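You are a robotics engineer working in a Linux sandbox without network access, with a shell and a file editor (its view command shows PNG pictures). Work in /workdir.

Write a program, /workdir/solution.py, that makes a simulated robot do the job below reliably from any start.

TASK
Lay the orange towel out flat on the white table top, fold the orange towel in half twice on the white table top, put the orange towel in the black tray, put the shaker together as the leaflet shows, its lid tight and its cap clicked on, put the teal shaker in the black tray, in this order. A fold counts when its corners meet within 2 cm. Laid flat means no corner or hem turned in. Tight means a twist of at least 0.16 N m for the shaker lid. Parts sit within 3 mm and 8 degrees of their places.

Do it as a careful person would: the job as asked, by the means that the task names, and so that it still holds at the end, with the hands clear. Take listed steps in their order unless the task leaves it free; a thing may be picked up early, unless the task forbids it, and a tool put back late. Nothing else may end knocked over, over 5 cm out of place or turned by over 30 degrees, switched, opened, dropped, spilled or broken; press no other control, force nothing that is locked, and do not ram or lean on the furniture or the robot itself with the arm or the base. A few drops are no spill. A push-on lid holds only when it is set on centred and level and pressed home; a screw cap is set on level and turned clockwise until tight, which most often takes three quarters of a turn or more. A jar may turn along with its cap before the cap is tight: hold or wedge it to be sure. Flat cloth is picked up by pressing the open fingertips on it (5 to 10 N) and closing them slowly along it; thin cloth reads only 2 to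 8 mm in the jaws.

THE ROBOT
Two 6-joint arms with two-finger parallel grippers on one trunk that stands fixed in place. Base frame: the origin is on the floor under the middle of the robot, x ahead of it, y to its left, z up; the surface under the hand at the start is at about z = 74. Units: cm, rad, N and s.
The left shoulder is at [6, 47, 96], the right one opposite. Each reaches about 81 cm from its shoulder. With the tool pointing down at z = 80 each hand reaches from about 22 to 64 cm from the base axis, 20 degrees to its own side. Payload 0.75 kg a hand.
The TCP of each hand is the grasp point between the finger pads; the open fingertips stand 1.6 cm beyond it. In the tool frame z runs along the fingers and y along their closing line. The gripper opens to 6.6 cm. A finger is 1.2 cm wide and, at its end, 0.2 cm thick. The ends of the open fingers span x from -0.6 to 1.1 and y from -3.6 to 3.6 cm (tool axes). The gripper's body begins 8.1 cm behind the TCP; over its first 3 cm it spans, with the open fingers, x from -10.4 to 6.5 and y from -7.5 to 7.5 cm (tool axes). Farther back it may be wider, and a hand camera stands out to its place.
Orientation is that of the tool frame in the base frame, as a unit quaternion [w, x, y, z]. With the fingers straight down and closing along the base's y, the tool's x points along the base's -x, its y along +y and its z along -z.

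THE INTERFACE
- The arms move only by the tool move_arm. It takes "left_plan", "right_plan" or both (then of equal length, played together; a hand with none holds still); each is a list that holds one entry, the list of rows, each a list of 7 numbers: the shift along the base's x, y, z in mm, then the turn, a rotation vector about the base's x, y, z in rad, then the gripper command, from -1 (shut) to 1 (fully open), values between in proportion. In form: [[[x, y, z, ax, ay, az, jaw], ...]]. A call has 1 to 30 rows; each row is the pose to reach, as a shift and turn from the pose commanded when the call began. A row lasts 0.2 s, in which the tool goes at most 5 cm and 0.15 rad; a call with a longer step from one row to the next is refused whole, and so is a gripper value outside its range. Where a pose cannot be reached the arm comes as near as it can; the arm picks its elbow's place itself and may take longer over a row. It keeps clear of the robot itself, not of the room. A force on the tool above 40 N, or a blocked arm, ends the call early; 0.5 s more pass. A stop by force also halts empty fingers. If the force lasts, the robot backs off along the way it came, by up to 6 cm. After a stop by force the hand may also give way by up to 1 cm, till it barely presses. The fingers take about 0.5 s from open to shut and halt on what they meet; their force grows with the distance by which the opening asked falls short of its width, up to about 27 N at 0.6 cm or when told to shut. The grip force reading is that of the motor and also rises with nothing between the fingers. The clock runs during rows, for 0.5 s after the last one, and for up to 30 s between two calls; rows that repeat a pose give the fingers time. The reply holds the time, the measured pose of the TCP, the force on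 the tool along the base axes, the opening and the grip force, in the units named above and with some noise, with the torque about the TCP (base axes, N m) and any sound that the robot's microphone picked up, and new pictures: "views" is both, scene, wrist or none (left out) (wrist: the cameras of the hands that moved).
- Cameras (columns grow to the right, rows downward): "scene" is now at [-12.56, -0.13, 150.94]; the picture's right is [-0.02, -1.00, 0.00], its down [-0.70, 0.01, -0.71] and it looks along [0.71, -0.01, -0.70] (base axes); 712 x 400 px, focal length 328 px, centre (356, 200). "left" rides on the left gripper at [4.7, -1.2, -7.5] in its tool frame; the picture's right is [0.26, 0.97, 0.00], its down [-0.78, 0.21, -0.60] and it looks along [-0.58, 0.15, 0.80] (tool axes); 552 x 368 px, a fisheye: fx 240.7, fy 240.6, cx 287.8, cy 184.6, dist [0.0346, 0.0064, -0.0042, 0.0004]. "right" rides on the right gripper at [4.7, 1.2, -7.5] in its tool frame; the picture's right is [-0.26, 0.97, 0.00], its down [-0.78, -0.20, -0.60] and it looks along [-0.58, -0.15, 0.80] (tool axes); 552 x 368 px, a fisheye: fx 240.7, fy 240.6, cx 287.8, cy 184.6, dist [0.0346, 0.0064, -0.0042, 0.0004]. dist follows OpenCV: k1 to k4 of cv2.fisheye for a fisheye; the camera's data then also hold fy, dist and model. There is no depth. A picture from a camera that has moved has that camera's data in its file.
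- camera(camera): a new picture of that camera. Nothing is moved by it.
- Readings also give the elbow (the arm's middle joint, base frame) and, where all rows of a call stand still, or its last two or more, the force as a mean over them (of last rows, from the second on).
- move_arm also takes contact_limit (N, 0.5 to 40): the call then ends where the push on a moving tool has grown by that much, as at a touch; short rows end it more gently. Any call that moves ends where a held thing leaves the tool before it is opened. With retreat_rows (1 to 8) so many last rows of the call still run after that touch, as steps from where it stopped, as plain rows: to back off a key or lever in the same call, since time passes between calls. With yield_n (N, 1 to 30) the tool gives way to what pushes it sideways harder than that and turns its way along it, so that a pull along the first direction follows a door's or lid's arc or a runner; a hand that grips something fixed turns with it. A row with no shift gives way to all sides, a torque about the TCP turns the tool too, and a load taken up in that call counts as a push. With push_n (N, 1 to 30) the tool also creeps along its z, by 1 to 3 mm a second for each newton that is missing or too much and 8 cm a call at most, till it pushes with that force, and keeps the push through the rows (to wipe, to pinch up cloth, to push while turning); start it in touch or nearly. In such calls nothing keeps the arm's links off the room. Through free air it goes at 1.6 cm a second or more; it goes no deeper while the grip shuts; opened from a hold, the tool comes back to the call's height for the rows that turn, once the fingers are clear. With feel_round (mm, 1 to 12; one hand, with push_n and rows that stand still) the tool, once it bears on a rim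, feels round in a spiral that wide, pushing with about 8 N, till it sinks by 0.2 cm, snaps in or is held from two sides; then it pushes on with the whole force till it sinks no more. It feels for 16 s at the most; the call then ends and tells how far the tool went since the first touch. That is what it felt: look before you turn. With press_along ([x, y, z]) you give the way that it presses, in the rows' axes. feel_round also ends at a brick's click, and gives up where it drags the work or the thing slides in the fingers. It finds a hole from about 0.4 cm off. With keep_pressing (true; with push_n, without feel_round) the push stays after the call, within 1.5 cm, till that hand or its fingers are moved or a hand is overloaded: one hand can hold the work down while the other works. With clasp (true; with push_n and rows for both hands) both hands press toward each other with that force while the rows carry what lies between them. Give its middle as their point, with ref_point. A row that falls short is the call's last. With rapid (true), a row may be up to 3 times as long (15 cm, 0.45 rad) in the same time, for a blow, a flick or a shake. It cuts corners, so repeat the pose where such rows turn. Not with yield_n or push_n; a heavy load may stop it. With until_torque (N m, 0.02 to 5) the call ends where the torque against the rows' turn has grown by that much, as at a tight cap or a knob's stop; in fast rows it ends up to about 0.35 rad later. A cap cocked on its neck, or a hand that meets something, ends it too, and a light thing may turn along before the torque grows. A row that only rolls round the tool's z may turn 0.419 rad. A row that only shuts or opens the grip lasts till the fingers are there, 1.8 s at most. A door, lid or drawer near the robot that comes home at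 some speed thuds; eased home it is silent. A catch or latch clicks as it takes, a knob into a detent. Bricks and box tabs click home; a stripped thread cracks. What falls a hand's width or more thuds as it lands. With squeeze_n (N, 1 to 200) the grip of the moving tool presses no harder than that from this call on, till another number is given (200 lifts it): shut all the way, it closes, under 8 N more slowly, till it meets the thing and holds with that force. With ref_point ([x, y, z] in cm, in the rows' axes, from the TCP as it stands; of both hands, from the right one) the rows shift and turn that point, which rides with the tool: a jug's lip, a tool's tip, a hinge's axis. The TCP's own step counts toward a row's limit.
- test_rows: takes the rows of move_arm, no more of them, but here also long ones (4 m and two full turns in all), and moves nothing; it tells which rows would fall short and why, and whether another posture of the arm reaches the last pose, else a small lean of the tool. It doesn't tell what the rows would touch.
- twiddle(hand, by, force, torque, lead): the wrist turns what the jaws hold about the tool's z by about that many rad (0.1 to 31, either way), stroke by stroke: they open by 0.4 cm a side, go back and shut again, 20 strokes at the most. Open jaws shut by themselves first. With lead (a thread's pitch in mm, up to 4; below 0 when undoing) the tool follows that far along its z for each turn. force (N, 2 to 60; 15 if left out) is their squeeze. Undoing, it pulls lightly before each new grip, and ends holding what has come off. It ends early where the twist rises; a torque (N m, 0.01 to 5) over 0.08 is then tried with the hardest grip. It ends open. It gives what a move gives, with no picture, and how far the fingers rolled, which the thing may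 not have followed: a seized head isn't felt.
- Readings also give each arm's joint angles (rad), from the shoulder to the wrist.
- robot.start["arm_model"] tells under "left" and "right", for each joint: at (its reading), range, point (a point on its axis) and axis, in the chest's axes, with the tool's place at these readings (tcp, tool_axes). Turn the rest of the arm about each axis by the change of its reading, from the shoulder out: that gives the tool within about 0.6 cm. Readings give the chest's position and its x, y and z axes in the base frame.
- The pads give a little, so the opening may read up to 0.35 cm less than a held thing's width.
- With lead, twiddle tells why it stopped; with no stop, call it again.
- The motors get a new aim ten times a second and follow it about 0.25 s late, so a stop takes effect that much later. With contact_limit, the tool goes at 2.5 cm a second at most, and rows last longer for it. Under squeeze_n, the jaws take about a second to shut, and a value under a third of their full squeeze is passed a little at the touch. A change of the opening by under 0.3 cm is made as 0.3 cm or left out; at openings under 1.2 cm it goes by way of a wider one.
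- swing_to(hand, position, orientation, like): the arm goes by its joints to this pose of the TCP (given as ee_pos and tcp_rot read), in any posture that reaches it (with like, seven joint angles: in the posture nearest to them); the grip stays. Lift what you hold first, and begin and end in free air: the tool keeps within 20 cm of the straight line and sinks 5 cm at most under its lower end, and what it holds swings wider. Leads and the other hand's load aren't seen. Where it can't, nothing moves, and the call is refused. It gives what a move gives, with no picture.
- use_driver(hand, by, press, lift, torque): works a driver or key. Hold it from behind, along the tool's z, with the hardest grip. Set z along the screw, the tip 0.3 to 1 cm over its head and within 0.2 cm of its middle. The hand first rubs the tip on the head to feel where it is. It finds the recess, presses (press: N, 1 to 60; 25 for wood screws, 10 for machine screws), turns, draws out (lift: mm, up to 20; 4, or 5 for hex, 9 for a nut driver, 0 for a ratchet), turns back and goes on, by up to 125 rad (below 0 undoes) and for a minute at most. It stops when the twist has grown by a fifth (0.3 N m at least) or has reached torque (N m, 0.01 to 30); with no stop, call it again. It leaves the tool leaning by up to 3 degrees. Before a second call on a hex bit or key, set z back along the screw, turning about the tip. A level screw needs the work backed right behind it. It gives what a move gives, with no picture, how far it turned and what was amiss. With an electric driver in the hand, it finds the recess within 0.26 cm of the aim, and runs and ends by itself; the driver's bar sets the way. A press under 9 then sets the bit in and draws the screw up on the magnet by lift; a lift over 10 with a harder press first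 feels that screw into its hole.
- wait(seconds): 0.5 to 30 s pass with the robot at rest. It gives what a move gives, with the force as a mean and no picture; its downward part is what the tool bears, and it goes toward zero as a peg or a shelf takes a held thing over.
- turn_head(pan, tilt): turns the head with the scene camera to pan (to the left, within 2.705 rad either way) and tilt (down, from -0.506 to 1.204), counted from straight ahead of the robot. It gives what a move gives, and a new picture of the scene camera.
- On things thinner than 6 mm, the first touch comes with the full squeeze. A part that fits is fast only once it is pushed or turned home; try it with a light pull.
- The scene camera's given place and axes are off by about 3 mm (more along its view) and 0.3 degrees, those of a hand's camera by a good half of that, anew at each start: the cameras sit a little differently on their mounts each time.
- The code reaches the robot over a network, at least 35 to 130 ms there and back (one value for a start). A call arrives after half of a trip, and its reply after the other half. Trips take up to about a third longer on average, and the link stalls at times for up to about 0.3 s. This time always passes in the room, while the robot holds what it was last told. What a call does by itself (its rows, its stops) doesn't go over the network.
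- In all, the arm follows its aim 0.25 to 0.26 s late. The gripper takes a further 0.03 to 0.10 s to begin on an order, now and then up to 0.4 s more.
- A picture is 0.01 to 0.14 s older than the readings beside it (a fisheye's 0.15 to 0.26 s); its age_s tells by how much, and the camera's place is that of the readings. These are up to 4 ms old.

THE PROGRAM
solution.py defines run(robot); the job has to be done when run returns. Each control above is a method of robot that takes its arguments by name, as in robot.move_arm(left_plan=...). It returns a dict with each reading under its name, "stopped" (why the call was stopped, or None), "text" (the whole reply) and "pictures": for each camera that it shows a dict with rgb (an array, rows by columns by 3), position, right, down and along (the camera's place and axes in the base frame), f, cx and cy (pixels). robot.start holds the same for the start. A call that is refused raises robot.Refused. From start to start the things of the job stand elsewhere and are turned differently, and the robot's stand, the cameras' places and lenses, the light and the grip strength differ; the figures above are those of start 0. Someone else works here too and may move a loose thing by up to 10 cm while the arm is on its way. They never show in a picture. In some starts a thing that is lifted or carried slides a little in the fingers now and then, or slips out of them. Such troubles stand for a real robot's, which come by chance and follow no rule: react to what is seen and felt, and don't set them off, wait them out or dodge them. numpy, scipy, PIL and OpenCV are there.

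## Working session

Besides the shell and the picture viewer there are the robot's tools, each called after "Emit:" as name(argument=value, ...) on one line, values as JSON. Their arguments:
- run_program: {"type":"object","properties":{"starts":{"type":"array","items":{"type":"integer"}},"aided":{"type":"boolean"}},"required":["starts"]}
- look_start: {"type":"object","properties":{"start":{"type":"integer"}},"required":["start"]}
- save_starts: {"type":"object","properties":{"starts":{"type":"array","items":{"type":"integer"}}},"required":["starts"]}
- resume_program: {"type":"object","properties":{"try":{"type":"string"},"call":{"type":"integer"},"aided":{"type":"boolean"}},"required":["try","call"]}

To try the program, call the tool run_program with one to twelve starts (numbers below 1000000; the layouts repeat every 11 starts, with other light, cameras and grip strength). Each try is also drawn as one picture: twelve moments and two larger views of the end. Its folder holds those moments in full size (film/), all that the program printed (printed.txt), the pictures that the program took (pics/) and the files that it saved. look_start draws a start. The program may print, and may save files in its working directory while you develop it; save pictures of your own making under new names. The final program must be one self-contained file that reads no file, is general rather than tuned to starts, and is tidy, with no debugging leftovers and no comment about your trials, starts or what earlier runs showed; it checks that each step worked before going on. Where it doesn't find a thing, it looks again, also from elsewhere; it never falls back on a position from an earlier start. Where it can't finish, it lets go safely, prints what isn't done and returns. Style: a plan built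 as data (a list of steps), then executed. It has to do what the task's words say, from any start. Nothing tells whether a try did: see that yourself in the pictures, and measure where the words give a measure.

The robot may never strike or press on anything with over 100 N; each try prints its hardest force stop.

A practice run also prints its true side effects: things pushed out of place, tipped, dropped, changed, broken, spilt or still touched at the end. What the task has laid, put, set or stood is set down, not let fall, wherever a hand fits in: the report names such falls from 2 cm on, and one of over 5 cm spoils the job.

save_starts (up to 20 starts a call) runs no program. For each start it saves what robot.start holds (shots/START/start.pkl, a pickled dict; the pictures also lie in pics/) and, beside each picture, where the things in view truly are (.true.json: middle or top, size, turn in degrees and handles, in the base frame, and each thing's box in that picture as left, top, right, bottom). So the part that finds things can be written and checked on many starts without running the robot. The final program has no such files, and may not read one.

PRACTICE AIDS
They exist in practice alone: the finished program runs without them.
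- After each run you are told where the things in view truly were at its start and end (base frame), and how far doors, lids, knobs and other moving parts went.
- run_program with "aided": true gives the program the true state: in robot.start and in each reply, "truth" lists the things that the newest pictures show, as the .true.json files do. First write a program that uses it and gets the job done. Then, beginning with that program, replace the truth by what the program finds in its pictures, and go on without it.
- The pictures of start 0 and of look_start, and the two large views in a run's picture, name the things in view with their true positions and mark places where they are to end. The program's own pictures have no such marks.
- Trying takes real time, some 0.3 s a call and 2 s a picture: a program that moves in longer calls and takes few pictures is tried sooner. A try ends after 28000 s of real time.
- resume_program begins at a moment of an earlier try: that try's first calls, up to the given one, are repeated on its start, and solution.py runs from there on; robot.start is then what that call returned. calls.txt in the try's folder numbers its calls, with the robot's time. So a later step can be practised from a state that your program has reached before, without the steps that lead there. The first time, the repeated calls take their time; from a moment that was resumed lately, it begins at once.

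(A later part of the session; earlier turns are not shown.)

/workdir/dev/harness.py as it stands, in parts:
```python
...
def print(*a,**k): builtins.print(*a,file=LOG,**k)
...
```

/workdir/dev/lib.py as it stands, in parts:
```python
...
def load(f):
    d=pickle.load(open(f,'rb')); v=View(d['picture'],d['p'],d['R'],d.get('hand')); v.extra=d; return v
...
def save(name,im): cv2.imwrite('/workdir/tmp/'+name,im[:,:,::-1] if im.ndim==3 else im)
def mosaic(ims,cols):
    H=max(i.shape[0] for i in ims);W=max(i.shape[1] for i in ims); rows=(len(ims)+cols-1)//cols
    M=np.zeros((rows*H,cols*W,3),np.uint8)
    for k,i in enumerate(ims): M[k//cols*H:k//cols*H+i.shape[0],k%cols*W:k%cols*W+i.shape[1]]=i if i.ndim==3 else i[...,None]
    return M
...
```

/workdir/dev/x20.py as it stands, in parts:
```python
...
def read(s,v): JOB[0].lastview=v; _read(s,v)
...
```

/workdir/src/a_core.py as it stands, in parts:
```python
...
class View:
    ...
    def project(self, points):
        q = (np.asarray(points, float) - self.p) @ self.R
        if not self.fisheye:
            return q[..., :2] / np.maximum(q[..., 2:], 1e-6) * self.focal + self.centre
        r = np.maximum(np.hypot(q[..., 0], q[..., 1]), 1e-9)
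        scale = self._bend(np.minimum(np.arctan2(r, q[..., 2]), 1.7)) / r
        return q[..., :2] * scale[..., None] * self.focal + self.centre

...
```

```bash
cd /workdir; cat src/d_bench.py src/e_parts.py
```

```text
# ---------------------------------------------------------------- the bench

# (position, camera bearing, lean, bearing of the lean) from which the hands look the table over
OUTLOOKS = {
    "left": [((33, 30, 102), 0, 0, 0), ((42, 45, 98), -60, 10, -60), ((30, 38, 104), -20, 22, 0),
             ((50, 45, 100), -85, 12, -130), ((48, 24, 99), 20, 18, -40), ((30, 20, 98), 15, 15, 100),
             ((38, 14, 99), 55, 12, -45), ((42, 12, 100), -20, 30, -45)],
    "right": [((33, -28, 102), 20, 8, 20), ((45, -35, 98), 60, 20, 80), ((30, -35, 100), -40, 10, -10),
              ((48, -22, 97), 30, 20, 30), ((52, -15, 98), 85, 20, 40), ((40, -5, 98), 45, 30, 55),
              ((30, -8, 96), 20, 15, 100), ((38, -10, 95), 70, 10, 20)]}
TOWEL = (44.6, 29.4)
TRAY = (36.5, 24.0)       # its length and width, as the rim shows from the head
TRAY_FLOOR = 0.4
HIGH = 97.0               # at this height a hand passes over everything on the table
BODY = np.array([(x, y, z) for x in (-10.4, -6, -2, 2, 6.5) for y in (-7.5, -3.7, 0, 3.7, 7.5)
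                 for z in (-8.1, -12.0, -17.0)])


def hand_points(p, R, opening):
    fingers = [(PAD + x * half, side * (opening / 2 + y * depth), z)
               for z, half, depth in ((TIP, 0.6, 0.3), (0.0, 0.8, 0.9), (-2.0, 1.2, 1.9), (-5.0, 2.0, 3.6))
               for side in (-1, 1) for x in (-1, 1) for y in (0, 1)]
    return p + np.vstack([fingers, BODY]) @ R.T


class Bench:
    """What is known about the things on the table, and moves that keep clear of them."""

    def __init__(self, rig):
        self.rig = rig
        self.grid = Grid((15, 70), (-70, 50), 0.25)
        self.places = {}          # part: its foot, while it stands free on the table
        self.eye = None           # the bearing of the ring's eye there
        self.inset = None         # for each cell, how far it lies inside the white top
        self.near = None          # the x from which the towel is laid out
        self.tray = None          # its middle, and the bearing of its long axis

    # -- looking

    def park(self, *arms):
        routes = {}
        for arm in arms or [arm for arm in self.rig.arms if not arm.holding]:
            home = np.array([25.0, 55.0 * arm.sign, 104.0])
            if norm(arm.p - home) > 2:
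                self.rise(arm)
                if arm.q[4] < 0:
                    self.rig.swing(arm, arm.p, tool(arm.outward(arm.p), 35))
                routes[arm] = [(home, tool())]
        if routes and not self.rig.follow(routes, speed=20):
            self.rig.follow(routes, speed=10)

    def tour(self, arm, outlooks):
        shots = []
        for p, *orientation in outlooks:
            self.rig.move(arm, p, tool(*orientation), speed=18, hold=2)
            shots.append((arm, arm.q, self.rig.picture(arm.side)))
        self.park(arm)
        return shots

    def look_around(self):
        self.park()
        shots = self.tour(self.rig.left, [OUTLOOKS["left"][k] for k in (0, 4, 7, 5)])
        return [arm.view(picture, q) for arm, q, picture in shots] + [self.rig.scene()]

    def map_table(self, scene):
        labels = labelled(scene)
        white = largest(cv2.morphologyEx((self.grid.seen(scene, labels == WHITE) > 0.5).astype(np.uint8),
                                         cv2.MORPH_OPEN, disc(6)))
        top = cv2.fillConvexPoly(np.zeros(white.shape, np.uint8), cv2.convexHull(cv2.findNonZero(
            white.astype(np.uint8))), 1)
        top = cv2.erode(top, disc(3))         # the camera also sees the top's edges
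        self.inset = ndimage.distance_transform_edt(top) * self.grid.step
        self.near = self.grid.points[..., 0][self.inset > 0].min() + 4.0
        self.find_tray(scene)

    def find_tray(self, scene):
        grid = Grid((self.near - 3, 90), (-75, 50), 0.25)
        light = scene.rgb.max(2)
        white = np.percentile(self.grid.seen(scene, light)[self.inset > 0], 70)
        dark = (light < 0.5 * white) & (np.ptp(scene.rgb, axis=2) < 0.2 * white)
        dark = ndimage.binary_fill_holes(grid.seen(scene, dark, TABLE + 2.0) > 0.5)
        cells = largest(cv2.morphologyEx(dark.astype(np.uint8), cv2.MORPH_OPEN, disc(12)))
        if cells.sum() * grid.step ** 2 < 400:
            raise Trouble("the tray is not to be seen")
        a, b, c, _ = grid.place(cv2.boxPoints(cv2.minAreaRect(cv2.findNonZero(cells.astype(np.uint8)))))
        self.tray = ((a + c) / 2, wrap(bearing(max(b - a, c - b, key=norm)), 180))
        self.follow_tray(scene)

    def follow_tray(self, scene):
        """Fit the tray to the white round it, of which the arm may hide a part."""
        (middle, along), (length, width) = self.tray, TRAY
        grid = Grid.around(middle, 34, 0.5)
        white = grid.seen(scene, labelled(scene) == WHITE, TABLE + 2.0)
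        near = np.linalg.norm(grid.points - middle, axis=-1) < 12
        cells = Grid.around(np.zeros(2), 23, 0.5).points[1:, 1:]
        fits = []
        for angle in along + np.arange(-30, 31, 2):
            own = abs(cells @ turn(UP, angle))
            off = np.maximum(own[..., 0] - length / 2, own[..., 1] - width / 2)
            score = cv2.filter2D(white, -1, (abs(off - 1) < 1) - 2.0 * (off < -0.3))
            score = np.where(near, score - 2 * np.linalg.norm(grid.points - middle, axis=-1), -np.inf)
            best = np.unravel_index(np.argmax(score), score.shape)
            fits.append((score[best] - 0.5 * abs(angle - along), grid.points[best], angle))
        self.tray = max(fits, key=lambda f: f[0])[1:]

    def find_parts(self, views, parts):
        """Note where these parts stand; tell whether all were found."""
        for part in parts:
            self.places.pop(part, None)
            self.note(part, views, self.grid)
        return all(part in self.places for part in parts)

    def spot_again(self, part, view):
        """Where a view shows the part now, near where it was; None if it does not show it."""
        return self.note(part, [view], Grid.around(self.places[part], 13, 0.25))

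    def note(self, part, views, grid):
        foot = part.find(views, grid, self.at_hand(grid.points))
        if foot is not None:
            self.places[part] = foot
            if part is RING:
                self.eye = ring_eye(max(views, key=lambda view: part.clearness(view, foot)), foot)
        return foot

    # -- free room

    def inset_at(self, points):
        return self.grid.value(self.inset, points)

    def at_hand(self, points):
        """Whether these points lie on the bare table, within the left hand's reach."""
        reach = np.linalg.norm((points - self.rig.left.kin.shoulder)[..., :2], axis=-1)
        return (self.inset_at(points) > 0) & (self.off_tray(points) > -1) & (reach < 68)

    def off_tray(self, points):
        middle, along = self.tray
        return (abs((points - middle) @ turn(UP, along))[..., :2] - np.array(TRAY) / 2).max(-1)

    def tray_edge(self, depth):
        """How far left the tray reaches beside the near stretch of the table, so deep."""
        middle, along = self.tray
        shares = np.linspace(-0.5, 0.5, 70)
        points = (middle + shares[:, None, None] * TRAY[0] * heading(along)
                  + shares[:, None] * TRAY[1] * heading(along + 90))
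        return points[points[..., 0] < self.near + depth + 2][:, 1].max(initial=-99.0)

    def zone(self):
        """The near right corner of the stretch on which the towel is laid out."""
        return np.array([self.near, max(self.tray_edge(TOWEL[1]) + 3.0, -0.5 * TOWEL[0] - 3), TABLE])

    def off_zone(self, points):
        low = self.zone()
        return np.maximum(low - points, points - low - [TOWEL[1], TOWEL[0], 0.0])[..., :2].max(-1)

    def room(self, points, but=()):
        """How far each point is from the nearest part."""
        room = np.full(points.shape[:-1], 99.0)
        for part, foot in self.places.items():
            if part not in but:
                beside = np.linalg.norm((points - foot)[..., :2], axis=-1) - part.extent
                room = np.minimum(room, np.maximum(beside, points[..., 2] - foot[2] - part.height))
        return room

    def hand_room(self, p, R, opening, but=()):
        return self.room(hand_points(p, R, opening), but).min()

    # -- moving

    def rise(self, arm, height=HIGH, **options):
        """Straight up, leaning or drawing in as far as the arm's reach asks."""
        if arm.p[2] > height - 1:
            return True
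        inward = -heading(arm.outward(arm.p))
        for back in range(0, 30, 2):
            p = at(arm.p, height) + back * inward
            if arm.solve(p, arm.R, arm.q) is not None:
                break
        first = at(arm.p, min(arm.p[2] + 4, height))
        route = [(first, arm.R)] if arm.solve(first, arm.R, arm.q) is not None else []
        return (self.rig.follow({arm: route + [(p, arm.R)]}, **options)
                or self.rig.follow({arm: [(arm.p + [2.0, 0.0, 3.0], arm.R), (p, arm.R)]}, speed=8))

    def go(self, arm, p, R, opening=None):
        """Take the empty hand to a pose, over the top if the direct way is not clear."""
        poses = glide([arm.pose(), (p, R)], 20)
        if (min(self.hand_room(*pose, FULL_OPENING) for pose in poses) > 1.5
                and min(arm.p[2], p[2]) > TABLE + 7):
            return self.rig.move(arm, p, R, speed=16, opening=opening)
        self.rise(arm, speed=16)
        inward = -heading(arm.outward(p))
        above = next((q for q in (at(p, max(p[2], HIGH)) + back * inward for back in range(0, 30, 2))
                      if arm.reaches(q, R, 0.3)), p)
        return self.rig.follow({arm: [(above, R), (p, R)]}, speed=16, opening=opening)


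def calibrate(job):
    rig, bench = job.rig, job.bench
    rig.follow({arm: [((25, 55 * arm.sign, 104), tool())] for arm in rig.arms}, speed=18, opening=FULL_OPENING)
    scene = rig.call("turn_head", pan=0.0, tilt=0.8)["pictures"]["scene"]
    shots = [shot for arm in rig.arms for shot in bench.tour(arm, OUTLOOKS[arm.side])]
    calibration = Calibration(rig, shots, scene)
    calibration.fit((12, 6, 3, 1.5, 0.8, 0.8))
    views = calibration.views()
    bench.map_table(views[-1])
    bench.find_parts(views, PARTS)
    bare = bench.grid.seen(views[-1], labelled(views[-1]) == WHITE) > 0.5
    spots = bench.grid.points[ndimage.distance_transform_edt(bare & (bench.inset > 0)) * bench.grid.step > 4.5]
    for arm, wanted in ((rig.left, (33, 2)), (rig.right, (45, -18)), (rig.right, (32, -8))):
        for spot in sorted(spots[::7], key=lambda s: norm(s[:2] - wanted)):
            R = tool(arm.outward(spot))
            if bench.hand_room(at(spot, TABLE + 2), R, FULL_OPENING) > 2.5 and arm.reaches(spot, R):
                bench.go(arm, at(spot, TABLE + 5), R, opening=0)
                for z in TABLE + np.arange(2.8, -0.5, -0.7):
                    rig.move(arm, at(spot, z), R, speed=3, free=False)
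                    if arm.p[2] > z + 0.45:
                        calibration.touches.append((arm, arm.q))
                        break
                rig.move(arm, at(spot, TABLE + 8), R, opening=FULL_OPENING)
                break
        if arm is rig.left:
            bench.park(arm)
    bench.park()
    agreeing = calibration.fit((0.8, 0.8))
    if min(agreeing.values()) < 20:
        raise Trouble("the cameras do not agree")
    views = calibration.views()
    bench.map_table(views[-1])
    bench.find_parts(views, PARTS)


# ---------------------------------------------------------------- picking and placing parts

def grip_pose(part, foot, R):
    """Where the TCP is when the fingertips hold the part standing at `foot`."""
    across = 0.0 if part is LID else PAD          # the lid is to turn about the tool's own axis
    middle = foot + (part.tips + 0.4) * UP - R @ [across, 0.0, TIP - 0.4]
    return middle + max(0.0, foot[2] + part.tips - lowest_tip(middle, R, 0.0)) * UP


def gape(part):
    return min(part.width + (1.6 if part is STRAINER else 2.4), FULL_OPENING)


def grip_axes(bench, part, foot):
    """The most upright tool that reaches the part and leaves the hand room, or None."""
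    arm = bench.rig.left
    outward = arm.outward(foot)
    yaws = outward + np.arange(-80, 81, 10)
    if part is RING:              # the fingers close on it clear of its eye
        yaws = bench.eye + np.r_[np.arange(-40, 41, 10), np.arange(140, 221, 10)]
    options = []
    for lean in range(0, 34, 3):
        for yaw in yaws:
            R = tool(yaw, lean, outward)
            p = grip_pose(part, foot, R)
            if abs(wrap(yaw - outward)) < (100 if lean == 0 or part is RING else 25) and all(
                    arm.reaches(p + up * UP, R, 0.6) for up in (0, 6)):
                room = min(bench.hand_room(p + up * UP, R, FULL_OPENING, but=(part,)) for up in (0, 4))
                if room > 0.7:
                    options.append((min(room, 2.0) - 0.004 * abs(wrap(yaw - outward)), R))
        if options:
            return max(options, key=lambda option: option[0])[1]
    return None


def holds(arm, part):
    return part.width - 0.7 < arm.opening < part.width + 0.4


def approach(bench, part):
    """Bring the open hand just over the part, following it if it has moved; give the grip pose."""
    rig, arm = bench.rig, bench.rig.left
    foot, stage, R = bench.places[part], 0, None
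    for _ in range(8):
        if stage < 2:
            R = grip_axes(bench, part, foot)
        if R is None:
            raise Trouble(f"the hand cannot get at the {part.name}")
        p = grip_pose(part, foot, R)
        over = (part.height - part.tips + (3.5 if stage == 0 else 0.7)) * UP
        if stage == 0:
            bench.go(arm, p + over, R, opening=FULL_OPENING)
        else:
            rig.settle(arm, p + over, R, within=0.15)
        seen = bench.spot_again(part, rig.look(arm))
        if seen is None:
            return None
        shift, foot = norm(seen - foot), seen
        if stage and shift < 0.5:
            return grip_pose(part, foot, R), R
        stage = 0 if shift > 2.0 else stage + 1
    return None


def pick(job, part):
    """Take a part off the table with the left hand and lift it a little."""
    rig, bench, arm = job.rig, job.bench, job.rig.left
    for _ in range(5):
        find_loose(job)
        if part not in bench.places:
            raise Trouble(f"the {part.name} is not to be found")
        pose = approach(bench, part)
        if pose is None:
            del bench.places[part]
            continue
        p, R = pose
        rig.move(arm, at(p, arm.p[2]), R, opening=gape(part))
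        if rig.sink(arm, p, R):
            rig.grip([arm], 0.0, rows=3, squeeze_n=200)
            held = arm.R.T @ (bench.places[part] - arm.p), arm.R.T
            if holds(arm, part) and rig.move(arm, arm.p + 1.5 * UP, speed=5) and holds(arm, part):
                del bench.places[part]
                job.held = (part, *held)
                return
        rig.grip([arm], FULL_OPENING, rows=3)
        rig.move(arm, p + (part.height - part.tips + 4) * UP, R)
    raise Trouble(f"the {part.name} could not be picked up")


def carry(job, p, R, speed=10.0):
    """Take the held part to a pose of the hand, no higher than the things in between ask."""
    rig, bench, arm = job.rig, job.bench, job.rig.left
    part, foot, axes = job.held
    rim = foot + part.extent * Part.CIRCLE[::4] @ axes.T
    for height in np.arange(max(arm.p[2], p[2]), 112, 1.0):
        ends = [(at(arm.p, height), arm.R), (at(p, height), R)]
        if all(min(bench.hand_room(*pose, part.width), bench.room(pose[0] + rim @ pose[1].T).min()) > 0.9
               for pose in glide(ends, 30)[1:-2]):
            break
    if not rig.follow({arm: ends + [(p, R)]}, speed=speed) or not holds(arm, part):
        raise Trouble(f"the {part.name} slipped from the fingers")


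def put_down(job, spot, R):
    """Stand the held part on the table."""
    rig, bench, arm = job.rig, job.bench, job.rig.left
    part, foot, _ = job.held
    p = spot - R @ foot
    carry(job, p + 1.5 * UP, R)
    rig.move(arm, p - 0.25 * UP, R, speed=2, free=False)
    rig.steer(arm, arm.bearing_down(-2.0), 3)
    job.held = None
    bench.places[part] = spot
    for opening in (gape(part), part.width + 0.6, part.width + 0.4):
        rig.grip([arm], opening, rows=4)
        rig.move(arm, p + (part.height - part.tips + 1.0) * UP, R, speed=5)
        rig.move(arm, arm.p + 2.5 * UP, R, opening=FULL_OPENING, hold=2)
        if arm.opening > FULL_OPENING - 1.0:
            break
        rig.move(arm, p + 0.2 * UP, R, speed=3, free=False)       # the part is caught on the fingers
    if bench.spot_again(part, rig.look(arm)) is None:
        del bench.places[part]


def turned_for(job, spot, wanted=0.0):
    """The held part's tool, turned about the upright so as to reach the spot with room, or None.

    It turns by `wanted` if it can.
    """
    bench, arm = job.bench, job.rig.left
    part, foot, _ = job.held
    swing = wrap(arm.outward(spot) - arm.outward(arm.p))
    options = []
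    for extra in range(-90, 91, 15):
        R = turn(UP, swing + extra) @ arm.R
        p = spot - R @ foot
        if -R[:, 0] @ heading(arm.outward(spot)) > -0.5 and all(arm.reaches(p + up * UP, R, 0.3) for up in (0, 7)):
            options.append((min(bench.hand_room(p, R, FULL_OPENING), 2.0) - 0.004 * abs(swing + extra - wanted), R))
    return max(options, key=lambda option: option[0], default=(0, None))[1]


def parking(bench, part, leaving=()):
    """Free spots beside the towel's stretch, the best first: the bottle's far out, the others' clear of the bottle."""
    points = bench.grid.points[bench.inset > part.extent + 1.2]
    reach = np.linalg.norm((points - bench.rig.left.kin.shoulder)[..., :2], axis=-1)
    room = bench.room(points, but=(part, *leaving)) - part.extent
    beside = bench.off_zone(points) - part.extent
    cost = 30 * np.maximum(3.0 - beside, 0) + 60 * np.maximum(1.0 - room, 0)
    if part is BOTTLE:
        cost += 3 * np.maximum(9.0 - beside, 0) + np.maximum(2.5 - room, 0) ** 2 - 0.1 * points[:, 0]
        cost += 1000 * (reach > 57.0)
    else:
        cost += np.maximum(4.0 - room, 0) ** 2 + 0.3 * np.maximum(6.0 - beside, 0) + 0.08 * abs(points[:, 0] - 31)
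        cost += 1000 * (reach > 55.0) + np.maximum(reach + part.extent - 50.0, 0)
        if BOTTLE in bench.places:
            cost += 10 * np.maximum(12.5 - np.linalg.norm(points - bench.places[BOTTLE], axis=-1), 0)
        if BOTTLE in in_the_way(bench, PARTS):
            kept = parking(bench, BOTTLE, in_the_way(bench, PARTS))[0]
            cost += 20 * np.maximum(part.extent + BOTTLE.radius + 1.5 - np.linalg.norm(points - kept, axis=-1), 0)
    return points[np.argsort(cost)]


def in_the_way(bench, parts, share=1.0):
    """Those of the parts that lack this share of the distance which they are to keep from the towel's stretch."""
    return [part for part, foot in bench.places.items()
            if part in parts and bench.off_zone(foot) < part.radius + share * (7.0 if part is BOTTLE else 2.3)]


def find_loose(job):
    """Look around until all loose parts are found."""
    for _ in range(3):
        missing = [part for part in job.loose() if part not in job.bench.places]
        if missing:
            job.bench.find_parts(job.bench.look_around(), missing)


def make_room(job, parts=PARTS):
    """Stand these parts clear of the stretch that the towel needs, the bottle as late as may be."""
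    bench, parts = job.bench, list(parts)
    find_loose(job)
    while in_the_way(bench, parts):
        part = min(in_the_way(bench, parts),
                   key=lambda p: (grip_axes(bench, p, bench.places[p]) is None, p is BOTTLE, -p.extent))
        parts.remove(part)
        pick(job, part)
        set_aside(job)
        find_loose(job)


def set_aside(job):
    for spot in parking(job.bench, job.held[0])[:3000:25]:
        R = turned_for(job, spot)
        if R is not None:
            return put_down(job, spot, R)
    raise Trouble(f"there is no place for the {job.held[0].name}")
```

```bash
cd /workdir; for k in 47 48 51 52 53 54 56 57; do echo "== $k"; grep -E "^CHECK|^trouble|^LATE" runs/058_start$k/log.txt | awk '/^CHECK/{printf "%s:%s:%s%s ", substr($2,1,6), substr($3,1,1), $5, ($6=="open"?"("$7")":"")} /^trouble/{printf "[%s] ", $0} END{print ""}'; done; grep -hE "^ *\[[0-9]+\]" runs/058_start*/log.txt | sed -E 's/\[[0-9]+\]//; s/-?[0-9]+(\.[0-9]+)?/N/g' | cut -c1-150 | sort | uniq -c | sort -rn | head -20
```

```text
== 47
calibr:T:t129 make_r:T:t251 spread:F:t423(0.91) spread:F:t487(0.98) spread:T:t550(0.99) fold_l:T:t611 fold_c:T:t709 stow_t:T:t791 stand_:T:t868 ball:T:t950 ring:T:t1005 strain:T:t1062 lid:T:t1109 screw_:T:t1222 cap:T:t1279 stow_s:T:t1322 
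== 48
calibr:T:t130 make_r:T:t286 spread:F:t462(0.91) spread:T:t531(1.0) fold_l:T:t623 fold_c:T:t726 stow_t:T:t838 stand_:T:t909 ball:T:t992 ring:T:t1058 strain:T:t1110 lid:T:t1166 screw_:T:t1274 cap:T:t1330 stow_s:T:t1374 
== 51
calibr:T:t130 make_r:T:t223 spread:F:t391(0.96) spread:T:t454(1.0) fold_l:T:t524 fold_c:T:t654 stow_t:T:t733 stand_:T:t810 ball:T:t896 ring:T:t951 strain:T:t1014 lid:T:t1055 screw_:T:t1163 cap:T:t1216 stow_s:T:t1261 
== 52
calibr:T:t128 make_r:T:t216 spread:F:t392(0.97) spread:T:t454(0.99) fold_l:F:t513 spread:F:t524(0.52) make_r:T:t524 spread:F:t586(0.55) spread:T:t754(0.98) fold_l:T:t813 fold_c:T:t909 stow_t:T:t989 stand_:T:t1056 ball:T:t1141 ring:T:t1198 strain:T:t1269 lid:T:t1324 screw_:T:t1427 cap:T:t1485 stow_s:T:t1528 
== 53
calibr:T:t131 make_r:T:t246 [trouble: the hands do not hold a long hem] spread:F:t642(0.86) spread:F:t808(0.97) spread:F:t870(1.0) spread:T:t932(1.0) fold_l:T:t993 fold_c:T:t1090 stow_t:T:t1207 stand_:T:t1276 ball:T:t1357 ring:T:t1424 strain:T:t1477 lid:T:t1537 screw_:T:t1645 cap:T:t1700 stow_s:T:t1742 
== 54
calibr:T:t131 make_r:T:t261 spread:F:t433(0.94) spread:F:t497(0.98) spread:T:t561(1.0) fold_l:T:t622 fold_c:T:t721 stow_t:T:t830 stand_:T:t902 ball:T:t983 ring:T:t1036 strain:T:t1082 lid:T:t1134 screw_:T:t1242 cap:T:t1300 stow_s:T:t1345 
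== 56
calibr:T:t132 make_r:T:t240 spread:F:t414(0.9) spread:F:t581(0.9) spread:T:t645(1.0) fold_l:T:t716 fold_c:T:t777 stow_t:T:t862 stand_:T:t930 ball:T:t1010 ring:T:t1080 strain:T:t1127 lid:T:t1183 screw_:T:t1290 cap:T:t1338 stow_s:T:t1381 
== 57
calibr:T:t130 make_r:T:t228 spread:F:t395(0.96) spread:T:t462(1.0) fold_l:T:t522 fold_c:T:t643 stow_t:T:t760 stand_:T:t809 ball:T:t928 ring:T:t987 strain:T:t1084 lid:T:t1126 screw_:T:t1276 cap:T:t1330 stow_s:T:t1375 
     21     move_arm STOPPED: stopped in row N (right hand): the force on the tool passed its limit at N N (the readings are from after the stop); the command
     11     move_arm: heard: thud
     11     move_arm: heard: snap
     11     move_arm STOPPED: stopped in row N (left hand): the held thing left the tool; the commanded pose is now the measured one
      4     move_arm STOPPED: stopped in row N (right hand): the held thing left the tool; the commanded pose is now the measured one
      2     move_arm: left hand out of reach, approached as far as the arm can: row N (row N: the arm would meet the robot's body; short by N cm and N rad)
      2     move_arm STOPPED: stopped in row N (left hand): the force on the tool passed its limit at N N (the readings are from after the stop); the commande
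      1     move_arm: right hand out of reach, approached as far as the arm can: row N (row N: the arm would meet the robot's body; short by N cm and N rad)
      1     move_arm STOPPED: stopped in row N (left hand): the torque grew by the amount asked; the commanded pose is now the measured one
```

```bash
cd /workdir; awk '/CHECK strainer/{p=1} /CHECK lid/{p=0} p' runs/058_start49/log.txt | cut -c1-200 | head -30; echo; awk '/CHECK ball/{p=1} /CHECK ring/{p=0} p' runs/058_start50/log.txt | cut -c1-200 | head -30; grep -h "in hand" runs/058_start*/log.txt | awk '{print $3, $NF}' | awk '{a[$1]=a[$1]" "$2} END{for(k in a) print k, a[k]}'; grep -h STROKE runs/058_start*/log.txt | grep -v "twist 0.000"
```

```text
CHECK strainer True c545 t952
== checkpoint strainer call 545 t 952.4 real 1734
done: put the strainer in its place
   in hand lid [-0.06  0.09  5.17] tipped 1.1
   in hand lid [-0.03  0.06  5.17] tipped 0.0
   in hand lid [-0.03  0.02  5.17] tipped 0.3
   in hand lid [-0.03  0.02  5.17] tipped 1.1
   in hand lid [ 0.05 -0.02  5.17] tipped 0.0
   in hand lid [ 0.03 -0.    5.17] tipped 0.5
>> seat c658 shaker [36.9  4.4] z74.0 y-22 t1 | lid [36.9  4.5] z88.3 y45 t1 L [36.2   4.78 91.92] 2.04 R [36.8   4.13 81.26] F [7.7, -12.1, 3.1]
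>> lid c664 shaker [36.9  4.4] z74.0 y-22 t1 | lid [36.9  4.4] z88.4 y45 t1 L [36.44  4.62 95.95] 6.55 R [36.77  4.08 81.19] F [-8.5, 12.0, -3.9]

CHECK ball True c866 t1646
== checkpoint ball call 866 t 1646.2 real 3104
done: put the ball in its place
   in hand ring [0.23 0.01 1.68] tipped 0.0
   in hand ring [0.23 0.02 1.68] tipped 1.1
   in hand ring [0.17 0.05 1.68] tipped 1.6
   in hand ring [0.17 0.05 1.68] tipped 0.3
   in hand ring [0.24 0.04 1.67] tipped 4.8
   in hand ring [0.23 0.02 1.67] tipped 0.0
   in hand ring [0.23 0.02 1.67] tipped 0.0
>> seat c943 shaker [36.1  5.9] z74.0 y-11 t0 | ring [36.11  5.93] z86.8 y-6 t1 L [36.11  6.45 86.91] 5.85 R [35.79  6.48 81.25] F [1.3, -3.5, 6.9]
>> ring c949 shaker [36.1  5.9] z74.0 y-11 t0 | ring [36.11  5.93] z86.8 y-6 t0 L [36.42  6.08 91.94] 6.6 R [35.79  6.42 81.18] F [-8.2, 9.7, -2.6]
cap  6.4 8.3 2.1 4.8 0.5 7.5 6.7 9.9 9.7 14.8 0.3 5.9 5.9 9.9 1.6 4.0 3.2 0.5 14.0 17.2 0.5 5.4
strainer  1.6 0.5 0.3 0.0 0.0 1.3 2.7 0.8 1.6 5.4 4.6 4.8 9.1 10.5 1.9 1.6 0.0 4.0 4.0 4.6 4.3 1.1 0.8 3.8 2.7 2.7 2.4 2.4
ball  0.0 0.0 0.0 0.0 0.0 0.0 0.0 0.0 0.0 0.0 0.0 0.0 0.0 0.0 0.0 0.0 0.0 0.0 0.0 0.0 0.0 0.0 0.0
lid  1.1 0.0 0.5 0.0 4.3 0.0 0.0 1.1 0.0 0.3 1.1 0.0 0.5 2.1 1.1 0.5 0.0 2.4 0.0 2.1 1.1 0.0 0.0 0.5 0.5 0.3 1.9 0.0
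ring  1.1 0.5 2.1 1.6 0.0 0.8 3.5 0.5 0.5 5.6 0.8 0.5 1.3 0.0 1.1 1.6 0.3 4.8 0.0 0.0 1.3 1.1 1.6 1.1 0.0 0.5 2.1 1.1 1.1 0.8 0.8 2.4 0.3 0.8 3.2 0.3 0.8 1.6
STROKE twist 0.241 screwed 9.35
STROKE twist 0.245 screwed 9.91
STROKE twist 0.177 screwed 9.29
STROKE twist 0.227 screwed 9.34
STROKE twist 0.260 screwed 9.37
STROKE twist 0.235 screwed 9.38
STROKE twist 0.286 screwed 9.31
STROKE twist 0.262 screwed 9.36
STROKE twist 0.277 screwed 9.37
STROKE twist 0.252 screwed 9.32
STROKE twist 0.295 screwed 10.12
```

```bash
cd /workdir; cat dev/lib.py; ls runs/058_start46/v | tr '\n' ' ' | cut -c1-1500; echo; ls runs/058_start46/pics | sed -n '200,230p' | tr '\n' ' '; sed -n '410,425p' runs/058_start46/calls.txt; cat dev/harness.py dev/common.py
```

```text
import glob,pickle,json,time,numpy as np
np.set_printoptions(precision=2, suppress=True, linewidth=170)
exec(''.join(open(f).read() for f in sorted(glob.glob('/workdir/src/*.py'))))
def load(f):
    d=pickle.load(open(f,'rb')); v=View(d['picture'],d['p'],d['R'],d.get('hand')); v.extra=d; return v
def shot(n,cam='scene'):
    s=pickle.load(open(f'/workdir/shots/{n}/start.pkl','rb')); v=View(s['pictures'][cam])
    T={t['name']:t for t in json.load(open(f'/workdir/shots/{n}/pics/000_{cam}.true.json'))['things']}
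    return v,T
def save(name,im): cv2.imwrite('/workdir/tmp/'+name,im[:,:,::-1] if im.ndim==3 else im)
def mosaic(ims,cols):
    H=max(i.shape[0] for i in ims);W=max(i.shape[1] for i in ims); rows=(len(ims)+cols-1)//cols
    M=np.zeros((rows*H,cols*W,3),np.uint8)
    for k,i in enumerate(ims): M[k//cols*H:k//cols*H+i.shape[0],k%cols*W:k%cols*W+i.shape[1]]=i if i.ndim==3 else i[...,None]
    return M
PAL=np.array([(255,255,255),(150,150,150),(255,0,255),(0,0,0),(255,230,0),(255,110,0),(0,160,160),(0,0,200)],np.uint8)
def draw(im,v,part,foot,axes=np.eye(3),col=(255,0,0),z=1):
    m=part.mask(v,foot,axes,np.zeros(2,int),np.array(v.rgb.shape[1::-1]),z)
    cs,_=cv2.findContours(m,cv2.RETR_LIST,cv2.CHAIN_APPROX_NONE); cv2.drawContours(im,cs,-1,col,1); return im
NAMES={'teal shaker':BOTTLE,'whisk ball':BALL,'carry ring':RING,'yellow strainer':STRAINER,'shaker lid':LID,'spout cap':CAP}
def true_foot(t):
    c=at(t['centre'],t['foot_top_z'][0])
    return c-1.2*heading(t['yaw']) if t['name']=='carry ring' else c
class _Unp(pickle.Unpickler):
    def persistent_load(s, n): return globals()[n]
def ck(path): return _Unp(open('/workdir/runs/'+path,'rb')).load()[0]
def pic(path):
    d=json.load(open(path[:-4]+'.json')); d=dict(d.get('camera',d)); d['rgb']=cv2.imread(path)[:,:,::-1].copy(); return d
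def calviews(run,name='room'):
    """The 17 calibration views of a run, calibrated."""
    job=ck('%s/ck_%s.pkl'%(run,name)); rig=job.rig; views=[]; P='/workdir/runs/%s/pics/'%run
    for arm in rig.arms:
        fs=sorted(glob.glob(P+'*_%s.png'%arm.side)); p0=pic(fs[0]); 
        for f in fs[1:9]:
            d=pic(f); Rc=camera_axes(d); s=arm.sign
            mount=np.array([[0.26*s,0.97,0],[-0.78,0.21*s,-0.6],[-0.58,0.15*s,0.8]]).T; mount=Rotation.from_matrix(mount).as_matrix()
            R=Rc@mount.T; p=np.array(d['position'])-R@[4.7,-1.2*s,-7.5]
            o,sh=arm.offsets,arm.shift; arm.offsets,arm.shift=np.zeros(6),np.zeros(3); q=arm.solve(p,R); arm.offsets,arm.shift=o,sh
            views.append(arm.view(d,q))
    views.append(rig.scene(pic(sorted(glob.glob(P+'*scene.png'))[1])))
    return job,views
001_calibrate_scene.pkl 001_calibrate_scene.png 002_left_c63.pkl 002_left_c63.png 003_left_c68.pkl 003_left_c68.png 004_left_c83.pkl 004_left_c83.png 005_left_c86.pkl 005_left_c86.png 006_left_c90.pkl 006_left_c90.png 007_left_c106.pkl 007_left_c106.png 008_left_c109.pkl 008_left_c109.png 009_left_c114.pkl 009_left_c114.png 010_left_c124.pkl 010_left_c124.png 011_left_c126.pkl 011_left_c126.png 012_left_c136.pkl 012_left_c136.png 013_left_c141.pkl 013_left_c141.png 014_left_c154.pkl 014_left_c154.png 015_make_room_scene.pkl 015_make_room_scene.png 016_scene_c158.pkl 016_scene_c158.png 017_right_c160.pkl 017_right_c160.png 018_pinch_up_scene.pkl 018_pinch_up_scene.png 019_scene_c170.pkl 019_scene_c170.png 020_scene_c173.pkl 020_scene_c173.png 021_trail_scene.pkl 021_trail_scene.png 022_left_c176.pkl 022_left_c176.png 023_pinch_up_scene.pkl 023_pinch_up_scene.png 024_stretch_scene.pkl 024_stretch_scene.png 025_scene_c198.pkl 025_scene_c198.png 026_before_open_scene.pkl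 026_before_open_scene.png 027_opened_scene.pkl 027_opened_scene.png 028_scene_c209.pkl 028_scene_c209.png 029_lay_tips_scene.pkl 029_lay_tips_scene.png 030_right_c212.pkl 030_right_c212.png 031_pinch_up_scene.pkl 031_pinch_up_scene.png 032_stretch_scene.pkl 032_stretch_scene.png 033_before_open_scene.pkl 033_before_open_scene.png 034_opened_scene.pkl 034_opened_scene.png 035_scene_c237.pkl 035_scene_c237.png 036_spread_scene.pkl 036_spread_scene.png 037_scene_c239.pkl 037_scene_c239.png 038_right_c241.pkl 038_rig

417_left.png 418_scene.json 418_scene.png 421_right.json 421_right.png 422_scene.json 422_scene.png 423_scene.json 423_scene.png 427_scene.json 427_scene.png 429_right.json 429_right.png 435_scene.json 435_scene.png 437_scene.json 437_scene.png 440_scene.json 440_scene.png 442_scene.json 442_scene.png 444_scene.json 444_scene.png 446_scene.json 446_scene.png 450_scene.json 450_scene.png 453_right.json 453_right.png 454_scene.json 454_scene.png 410 806.7 s camera
411 809.2 s move_arm
412 809.4 s camera
413 811.2 s move_arm
414 811.3 s camera
415 815.0 s move_arm
416 817.4 s move_arm
417 821.7 s move_arm
418 821.8 s camera
419 827.2 s move_arm
420 828.6 s move_arm
421 828.7 s camera
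422 828.9 s camera
423 829.0 s camera
424 831.7 s move_arm
425 835.7 s move_arm


# ================= development harness =================
import pickle, os, time, traceback
np.set_printoptions(precision=2, suppress=True, linewidth=170)
import builtins
LOG=open('log.txt','w',buffering=1) if os.path.basename(os.getcwd())!='workdir' else None
def print(*a,**k): builtins.print(*a,file=LOG,**k)
class Spy:
    def __init__(s, robot, n=0): s.robot = robot; s.Refused = robot.Refused; s.start = robot.start; s.n = n; s.truth = {}; s.note(robot.start)
    def note(s, r):
        for t in r.get('truth', []): s.truth[t['name']] = t
    def __getattr__(s, name):
        if name.startswith('__'): raise AttributeError(name)
        def f(**k):
            s.n += 1
            r = getattr(s.robot, name)(**k); s.note(r)
            if r.get('stopped'): print('   [%d] %s STOPPED: %s' % (s.n, name, r['stopped']))
            known = ('time', 'left_', 'right_', 'chest', 'head', 'left joints', 'right joints', 'taken', 'stopped', 'stops so far')
            extra = [l for l in r['text'].split('\n') if not l.startswith(known)]
            if extra: print('   [%d] %s: %s' % (s.n, name, ' | '.join(extra)[:500]))
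            return r
        return f
def checkpoint(obj, rig, name):
    spy = rig.robot; rig.robot = None; reply = rig.reply; rig.reply = None
    with open('ck_%s.pkl' % name, 'wb') as f: Pk(f).dump((obj, spy.n))
    rig.robot = spy; rig.reply = reply
    print('== checkpoint', name, 'call', spy.n, 't', reply.get('time'), 'real %.0f' % (time.time() - T0))
class Pk(pickle.Pickler):
    def persistent_id(s, o):
        if isinstance(o, Part): return o.name.upper()
        return o.__name__ if (isinstance(o, type) or callable(o)) and globals().get(getattr(o, '__name__', '')) is o and getattr(o, '__module__', '') == __name__ else None
class Unp(pickle.Unpickler):
    def persistent_load(s, n): return globals()[n]
def restore(path): return Unp(open('/workdir/runs/' + path, 'rb')).load()
SHOT = [0]
def keep(view, name, **extra):
    SHOT[0] += 1; os.makedirs('v', exist_ok=True); base = 'v/%03d_%s' % (SHOT[0], name)
    cv2.imwrite(base + '.png', view.rgb[:, :, ::-1])
    pickle.dump(dict(picture={k: v for k, v in view.picture.items()}, p=view.p, R=view.R, hand=view.hand, **extra), open(base + '.pkl', 'wb'))
    return view
T0 = time.time()
NAMES={'teal shaker':BOTTLE,'whisk ball':BALL,'carry ring':RING,'yellow strainer':STRAINER,'shaker lid':LID,'spout cap':CAP}
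def true_foot(t):
    c=at(t['centre'],t['foot_top_z'][0])
    return c-1.2*heading(t['yaw']) if t['name']=='carry ring' else c
def report(job):
    T=job.rig.robot.truth
    for n,part in NAMES.items():
        f=job.bench.places.get(part)
        print('   ',part.name,f,'score %.2f'%getattr(part,'score',-1),'err',None if f is None or n not in T else (f-true_foot(T[n]))[:2],'tilt',T.get(n,{}).get('tilt'))
    print('    tray',job.bench.tray,T.get('black tray'))
def resume(robot, path):
    job,n=restore(path); job.rig.robot=Spy(robot,n); job.rig.reply=robot.start; return job
def mark(job,name): checkpoint(job,job.rig,name)
_look=Rig.look; _scene=Rig.scene
def look(s,arm): return keep(_look(s,arm),'%s_c%d'%(arm.side,s.robot.n))
def scene(s,picture=None): return _scene(s,picture) if picture is not None else keep(_scene(s),'scene_c%d'%s.robot.n)
Rig.look=look; Rig.scene=scene
def resume_auto(robot, name='spread'):
    """Load the checkpoint of the try whose calls.txt has this time."""
    import glob
    t='%.1f s'%robot.start['time']; found=[]
    for path in sorted(glob.glob('/workdir/runs/*/ck_%s.pkl'%name)):
        d=os.path.dirname(path)
        if not os.path.exists(d+'/calls.txt'): continue
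        ns=[int(l.split()[0]) for l in open(d+'/calls.txt') if ' %s '%t in l]
        if not ns: continue
        try: job,n=Unp(open(path,'rb')).load()
        except Exception: continue
        found.append((sum(norm(a.q-np.array(robot.start[a.side+'_joint angles'])[a.kin.used]) for a in job.rig.arms),path,ns[-1],n,job))
    miss,path,n1,n,job=min(found,key=lambda f:f[:2])
    job.rig.robot=Spy(robot,n1); job.rig.reply=robot.start; print('resumed',path,n1,n,miss)
    if miss>1e-3:
        for arm in job.rig.arms: arm.read(robot.start); arm.loosen()
    return job
FILM=[0]
_call=Rig.call
def call(s,name,**k):
    r=_call(s,name,**k); n=s.robot.n
    TR.write('%d %s t%.1f '%(n,name,r['time'])+' '.join('%s tips %s z %s o %.2f F %s'%(a.side[0],a.tips,a.R[:,2],a.opening,r[a.side+'_ft_force']) for a in s.arms)+'\n')
    if FILM[0] and name in('move_arm','twiddle'):
        for a in s.arms:
            if a.side+'_plan' in k or k.get('hand')==a.side: keep(_look(s,a),'film_%s_c%d'%(a.side,n))
        keep(_scene(s),'film_scene_c%d'%n)
        for w in FILM[1:]:
            t=s.robot.truth.get(w,{}); print('   film c%d'%n,w,t.get('own_corners') or {k:t.get(k) for k in('centre','yaw','tilt')},t.get('top_z',''),' '.join('%s %s o%.2f'%(a.side[0],a.tips,a.opening) for a in s.arms))
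    return r
Rig.call=call
TR=open('trace.txt','w',buffering=1) if LOG else None
def show(r):
    if isinstance(r,dict): return {a.side:show(c) for a,c in r.items()}
    return r if np.isscalar(r) or r is None else (r.point[:2].round(1).tolist(),round(bearing(r.inward)),float(round(r.flaw,2)))
def tw(job, tag):
    rig=job.rig; v=_scene(rig); t = rig.robot.truth['orange towel']; keep(v, tag + '_scene', truth=t); c=np.array(t['own_corners'])
    print('>>',tag, 'c%d'%rig.robot.n, t['own_corners'], t['lies_open'], t['top_z'], 'open', rig.left.opening, rig.right.opening); return c
def traced(name):
    f=globals()[name]
    def g(job,*a,**k):
        r=f(job,*a,**k); print(name,'->',show(r)); tw(job,name); return r
    globals()[name]=g
for n in ('trail','stretch','lay_tips'): traced(n)
_pu=pinch_up
def pinch_up(job,pinches):
    _pu(job,pinches); print('PINCH',[(a.side[0],p.layers,p.spot[:2].round(1).tolist(),float(p.rolls[1]),int(np.degrees(np.arccos(-p.R[2,2]))),round(p.opening,1),a.opening) for a,p in pinches.items()]); tw(job,'pinch_up')
def gaps(job):
    c=np.array(job.rig.robot.truth['orange towel']['own_corners'])[:,:2]
    return np.sort([norm(a-b) for a,b in itertools.combinations(c,2)])
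_me=measures
def measures(b,*a):
    print('   box',None if b is None else (b[:,:2].round(1).tolist(),sides(b))); return _me(b,*a)
_ex=Flap.excess
def excess(s,b,v):
    e=_ex(s,b,v); t=s.arm.tips
    print('     K',s.arm.side[0],s.corner[:2],'radius %.2f excess %.2f'%(s.radius,-9 if e is None else e),'tips',t,b.rig.robot.truth.get('orange towel',{}).get('own_corners')); return e
Flap.excess=excess
_oc=open_on_cloth
def open_on_cloth(job,*a,**k): print('   tips',*[x.tips for x in a[0]],'lean',*[int(np.degrees(np.arccos(-x.R[2,2]))) for x in a[0]]); tw(job,'before_open'); _oc(job,*a,**k); tw(job,'opened')
LOOSE=[]
def logged(step):
    name=getattr(step.do,'__name__',None) or step.do.keywords['part'].name
    def check(job):
        ok=step.check(job); tw(job,name) if name in('spread','fold_lengthwise','fold_crosswise','stow_towel') else T(job,name,name)
        line='CHECK %s %s c%d t%.0f'%(name,ok,job.rig.robot.n,job.rig.reply.get('time',0))
        if name in('fold_lengthwise','fold_crosswise','stow_towel'): line+=' gaps %s'%gaps(job)[:2 if name=='fold_lengthwise' else 6]
        if name=='spread': line+=' open %s'%job.rig.robot.truth['orange towel']['lies_open']
        print(line)
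        if ok or name in LOOSE: mark(job,name)
        return ok or name in LOOSE
    return step._replace(check=check)
def steps(job,first=0,last=99):
    print('LEFT',[s.name for s in execute(job,[logged(s) for s in PLAN[:last+1]],first)])
def variant(robot,n): return int(round(100*robot.start['left_ee_pos'][0]))%n
def run(robot):
    try: main(robot)
    except Exception: print(traceback.format_exc()); builtins.print(traceback.format_exc().splitlines()[-1])
def T(job,tag,*names):
    keep(_scene(job.rig),tag+'_scene'); t=job.rig.robot.truth
    print('>>',tag,'c%d'%job.rig.robot.n,' | '.join('%s %s z%s y%d t%d'%(n.split()[-1],true_foot(t[n])[:2],t[n]['foot_top_z'][0],t[n]['yaw'],t[n]['tilt']) for n in NAMES if n in t and (NAMES[n].name in names or NAMES[n] is BOTTLE)),'L',job.rig.left.tips,job.rig.left.opening,'R',job.rig.right.p,'F',job.rig.reply['left_ft_force'])
```

```bash
cd /workdir; grep -B3 -h "passed its limit" runs/058_start*/log.txt | cut -c1-110 | grep -E "passed|PINCH|CHECK|done" | head -60
```

```text
CHECK spread False c238 t460 open 0.93
   [245] move_arm STOPPED: stopped in row 4 (right hand): the force on the tool passed its limit at 40 N (the 
CHECK fold_crosswise True c423 t829 gaps [0.4  1.   1.4  1.58 1.68 1.75]
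done: fold the towel crosswise
   [432] move_arm STOPPED: stopped in row 2 (right hand): the force on the tool passed its limit at 40 N (the 
   [51] move_arm STOPPED: stopped in row 2 (right hand): the force on the tool passed its limit at 40 N (the r
CHECK spread False c221 t416 open 0.53
   [228] move_arm STOPPED: stopped in row 3 (right hand): the force on the tool passed its limit at 40 N (the 
   [229] move_arm STOPPED: stopped in row 3 (right hand): the force on the tool passed its limit at 40 N (the 
   [230] move_arm STOPPED: stopped in row 4 (right hand): the force on the tool passed its limit at 40 N (the 
CHECK spread False c419 t819 open 0.9
   [429] move_arm STOPPED: stopped in row 4 (right hand): the force on the tool passed its limit at 41 N (the 
CHECK spread False c451 t880 open 0.88
   [461] move_arm STOPPED: stopped in row 3 (right hand): the force on the tool passed its limit at 42 N (the 
CHECK spread False c565 t1102 open 0.89
   [575] move_arm STOPPED: stopped in row 3 (right hand): the force on the tool passed its limit at 44 N (the 
   [576] move_arm STOPPED: stopped in row 3 (right hand): the force on the tool passed its limit at 45 N (the 
CHECK spread False c598 t1168 open 1.0
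   [608] move_arm STOPPED: stopped in row 3 (right hand): the force on the tool passed its limit at 40 N (the 
CHECK spread False c206 t391 open 0.96
   [216] move_arm STOPPED: stopped in row 6 (right hand): the force on the tool passed its limit at 40 N (the 
CHECK fold_lengthwise True c281 t524 gaps [0.76 0.81]
done: fold the towel lengthwise
   [291] move_arm STOPPED: stopped in row 5 (right hand): the force on the tool passed its limit at 48 N (the 
CHECK fold_crosswise True c354 t654 gaps [0.14 0.22 0.3  0.78 1.   1.03]
done: fold the towel crosswise
   [363] move_arm STOPPED: stopped in row 2 (right hand): the force on the tool passed its limit at 40 N (the 
CHECK fold_lengthwise True c431 t813 gaps [1.17 1.2 ]
done: fold the towel lengthwise
   [441] move_arm STOPPED: stopped in row 5 (right hand): the force on the tool passed its limit at 40 N (the 
CHECK spread False c408 t808 open 0.97
   [418] move_arm STOPPED: stopped in row 4 (left hand): the force on the tool passed its limit at 40 N (the r
CHECK fold_lengthwise True c509 t993 gaps [1.03 1.39]
done: fold the towel lengthwise
   [519] move_arm STOPPED: stopped in row 5 (right hand): the force on the tool passed its limit at 52 N (the 
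CHECK spread False c255 t497 open 0.98
   [265] move_arm STOPPED: stopped in row 5 (right hand): the force on the tool passed its limit at 43 N (the 
CHECK fold_lengthwise True c326 t622 gaps [0.73 1.3 ]
done: fold the towel lengthwise
   [336] move_arm STOPPED: stopped in row 5 (right hand): the force on the tool passed its limit at 40 N (the 
CHECK spread False c221 t418 open 0.63
   [228] move_arm STOPPED: stopped in row 7 (right hand): the force on the tool passed its limit at 40 N (the 
CHECK spread False c391 t765 open 0.96
   [401] move_arm STOPPED: stopped in row 4 (left hand): the force on the tool passed its limit at 44 N (the r
CHECK spread False c422 t827 open 0.99
   [432] move_arm STOPPED: stopped in row 5 (right hand): the force on the tool passed its limit at 40 N (the 
CHECK spread False c301 t581 open 0.9
   [311] move_arm STOPPED: stopped in row 4 (right hand): the force on the tool passed its limit at 43 N (the 
```

```bash
cd /workdir; cat src/c_see.py | sed -n 1,60p; cat > tmp/g2.py <<'E'
exec(open('/workdir/dev/lib.py').read())
import os
D=[]
for d in sorted(glob.glob('/workdir/runs/05[6-9]_start*')):
    fs=sorted(glob.glob(d+'/v/*.pkl'))
    for k,f in enumerate(fs):
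        if f.endswith('st4_a.pkl') or f.endswith('st2_a.pkl'):
            sc=[g for g in fs[:k] if '_scene_c' in g][-1]
            D.append((d[-11:],f,sc))
pickle.dump(D,open('/workdir/tmp/g2.pkl','wb')); print(len(D), sum('st4' in x[1] for x in D))
ims=[]
for name,f,sc in D:
    if 'st4' in f and name in('058_start46','058_start49'):
        v=load(f); s=load(sc); pt=v.extra['stack'][0]; px=s.project(pt+7*v.extra['stack'][1]+8*v.extra['stack'][2]).astype(int)
        crop=cv2.resize(s.rgb[max(px[1]-46,0):px[1]+46,max(px[0]-69,0):px[0]+69],None,fx=4,fy=4,interpolation=cv2.INTER_CUBIC)
        ims+= [v.rgb,crop]
save('g2.png',mosaic(ims[:2]+ims[4:8]+ims[10:12],4))
E
python3 tmp/g2.py
```

```text
# ---------------------------------------------------------------- seeing

WHITE, GREY, WIRE, BLACK, YELLOW, ORANGE, TEAL, HIDDEN = range(8)


def disc(radius):
    return cv2.getStructuringElement(cv2.MORPH_ELLIPSE, (2 * int(round(radius)) + 1,) * 2)


def colours(view):
    """A label for each pixel, judged against the white of the table."""
    rgb = cv2.GaussianBlur(view.rgb.astype(np.float32), (0, 0), 0.6)
    light = rgb.mean(2)
    plain = np.ptp(rgb, axis=2) <= 0.3 * rgb.max(2)
    bright = plain & (light >= 0.75 * np.percentile(light[plain], 98))
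    r, g, b = np.moveaxis(rgb / np.median(rgb[bright], axis=0), 2, 0)
    top, low = np.maximum(np.maximum(r, g), b), np.minimum(np.minimum(r, g), b)
    labels = np.where((low > 0.62) & (top - low < 0.2 * top), WHITE, GREY).astype(np.uint8)
    thin = cv2.morphologyEx(low, cv2.MORPH_BLACKHAT, disc(7)) > 0.09
    wire = cv2.morphologyEx((thin & (top - low < 0.12)).astype(np.uint8), cv2.MORPH_CLOSE, disc(3))
    labels[wire > 0] = WIRE
    dark = (top < 0.5) & (top - low < 0.11)
    labels[cv2.morphologyEx(dark.astype(np.uint8), cv2.MORPH_OPEN, disc(3)) > 0] = BLACK
    warm = (r - b > 0.33 * r) & (r - b > 0.1) & (r > 0.9 * g)
    labels[warm] = np.where(g - b > 0.64 * (r - b), YELLOW, ORANGE)[warm]
    labels[(g - r > 0.32 * g) & (g - r > 0.045) & (abs(b - g) < 0.2 * g)] = TEAL
    if view.fisheye:
        rows, columns = np.indices(labels.shape)
        labels[np.hypot(columns - view.centre[0], rows - view.centre[1]) > 1.08 * view.focal[0]] = HIDDEN
    return labels


def paint(image, outlines, value=1):
    """Fill the solid that runs through these projected cross-sections."""
    fixed = np.round(np.clip(outlines, -3000, 3000) * 16).astype(np.int32)
    for a, b in zip(fixed, fixed[1:]):
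        cv2.fillConvexPoly(image, cv2.convexHull(np.vstack([a, b])), value, cv2.LINE_8, 4)
    return image


def finger_sections(opening):
    """Cross-sections that enclose each finger, in the tool frame."""
    shape = ((1.75, 0.7, 0.5), (0.0, 1.1, 1.3), (-2.0, 1.6, 2.6), (-4.0, 2.2, 5.0), (-6.0, 2.6, 6.0))
    return [np.array([[(PAD + x, side * (opening / 2 + y), z) for x in (-half, 0, half) for y in (-0.2, depth)]
                      for z, half, depth in shape]) for side in (-1, 1)]


def labelled(view):
    """The colour labels of a view, with the hand's own fingers marked as hiding things."""
    if view.labels is None:
        view.labels = colours(view)
        if view.hand is not None:
            p, R, opening = view.hand
            for sections in finger_sections(opening):
                paint(view.labels, view.project(p + sections @ R.T), HIDDEN)
    return view.labels


122 58
```

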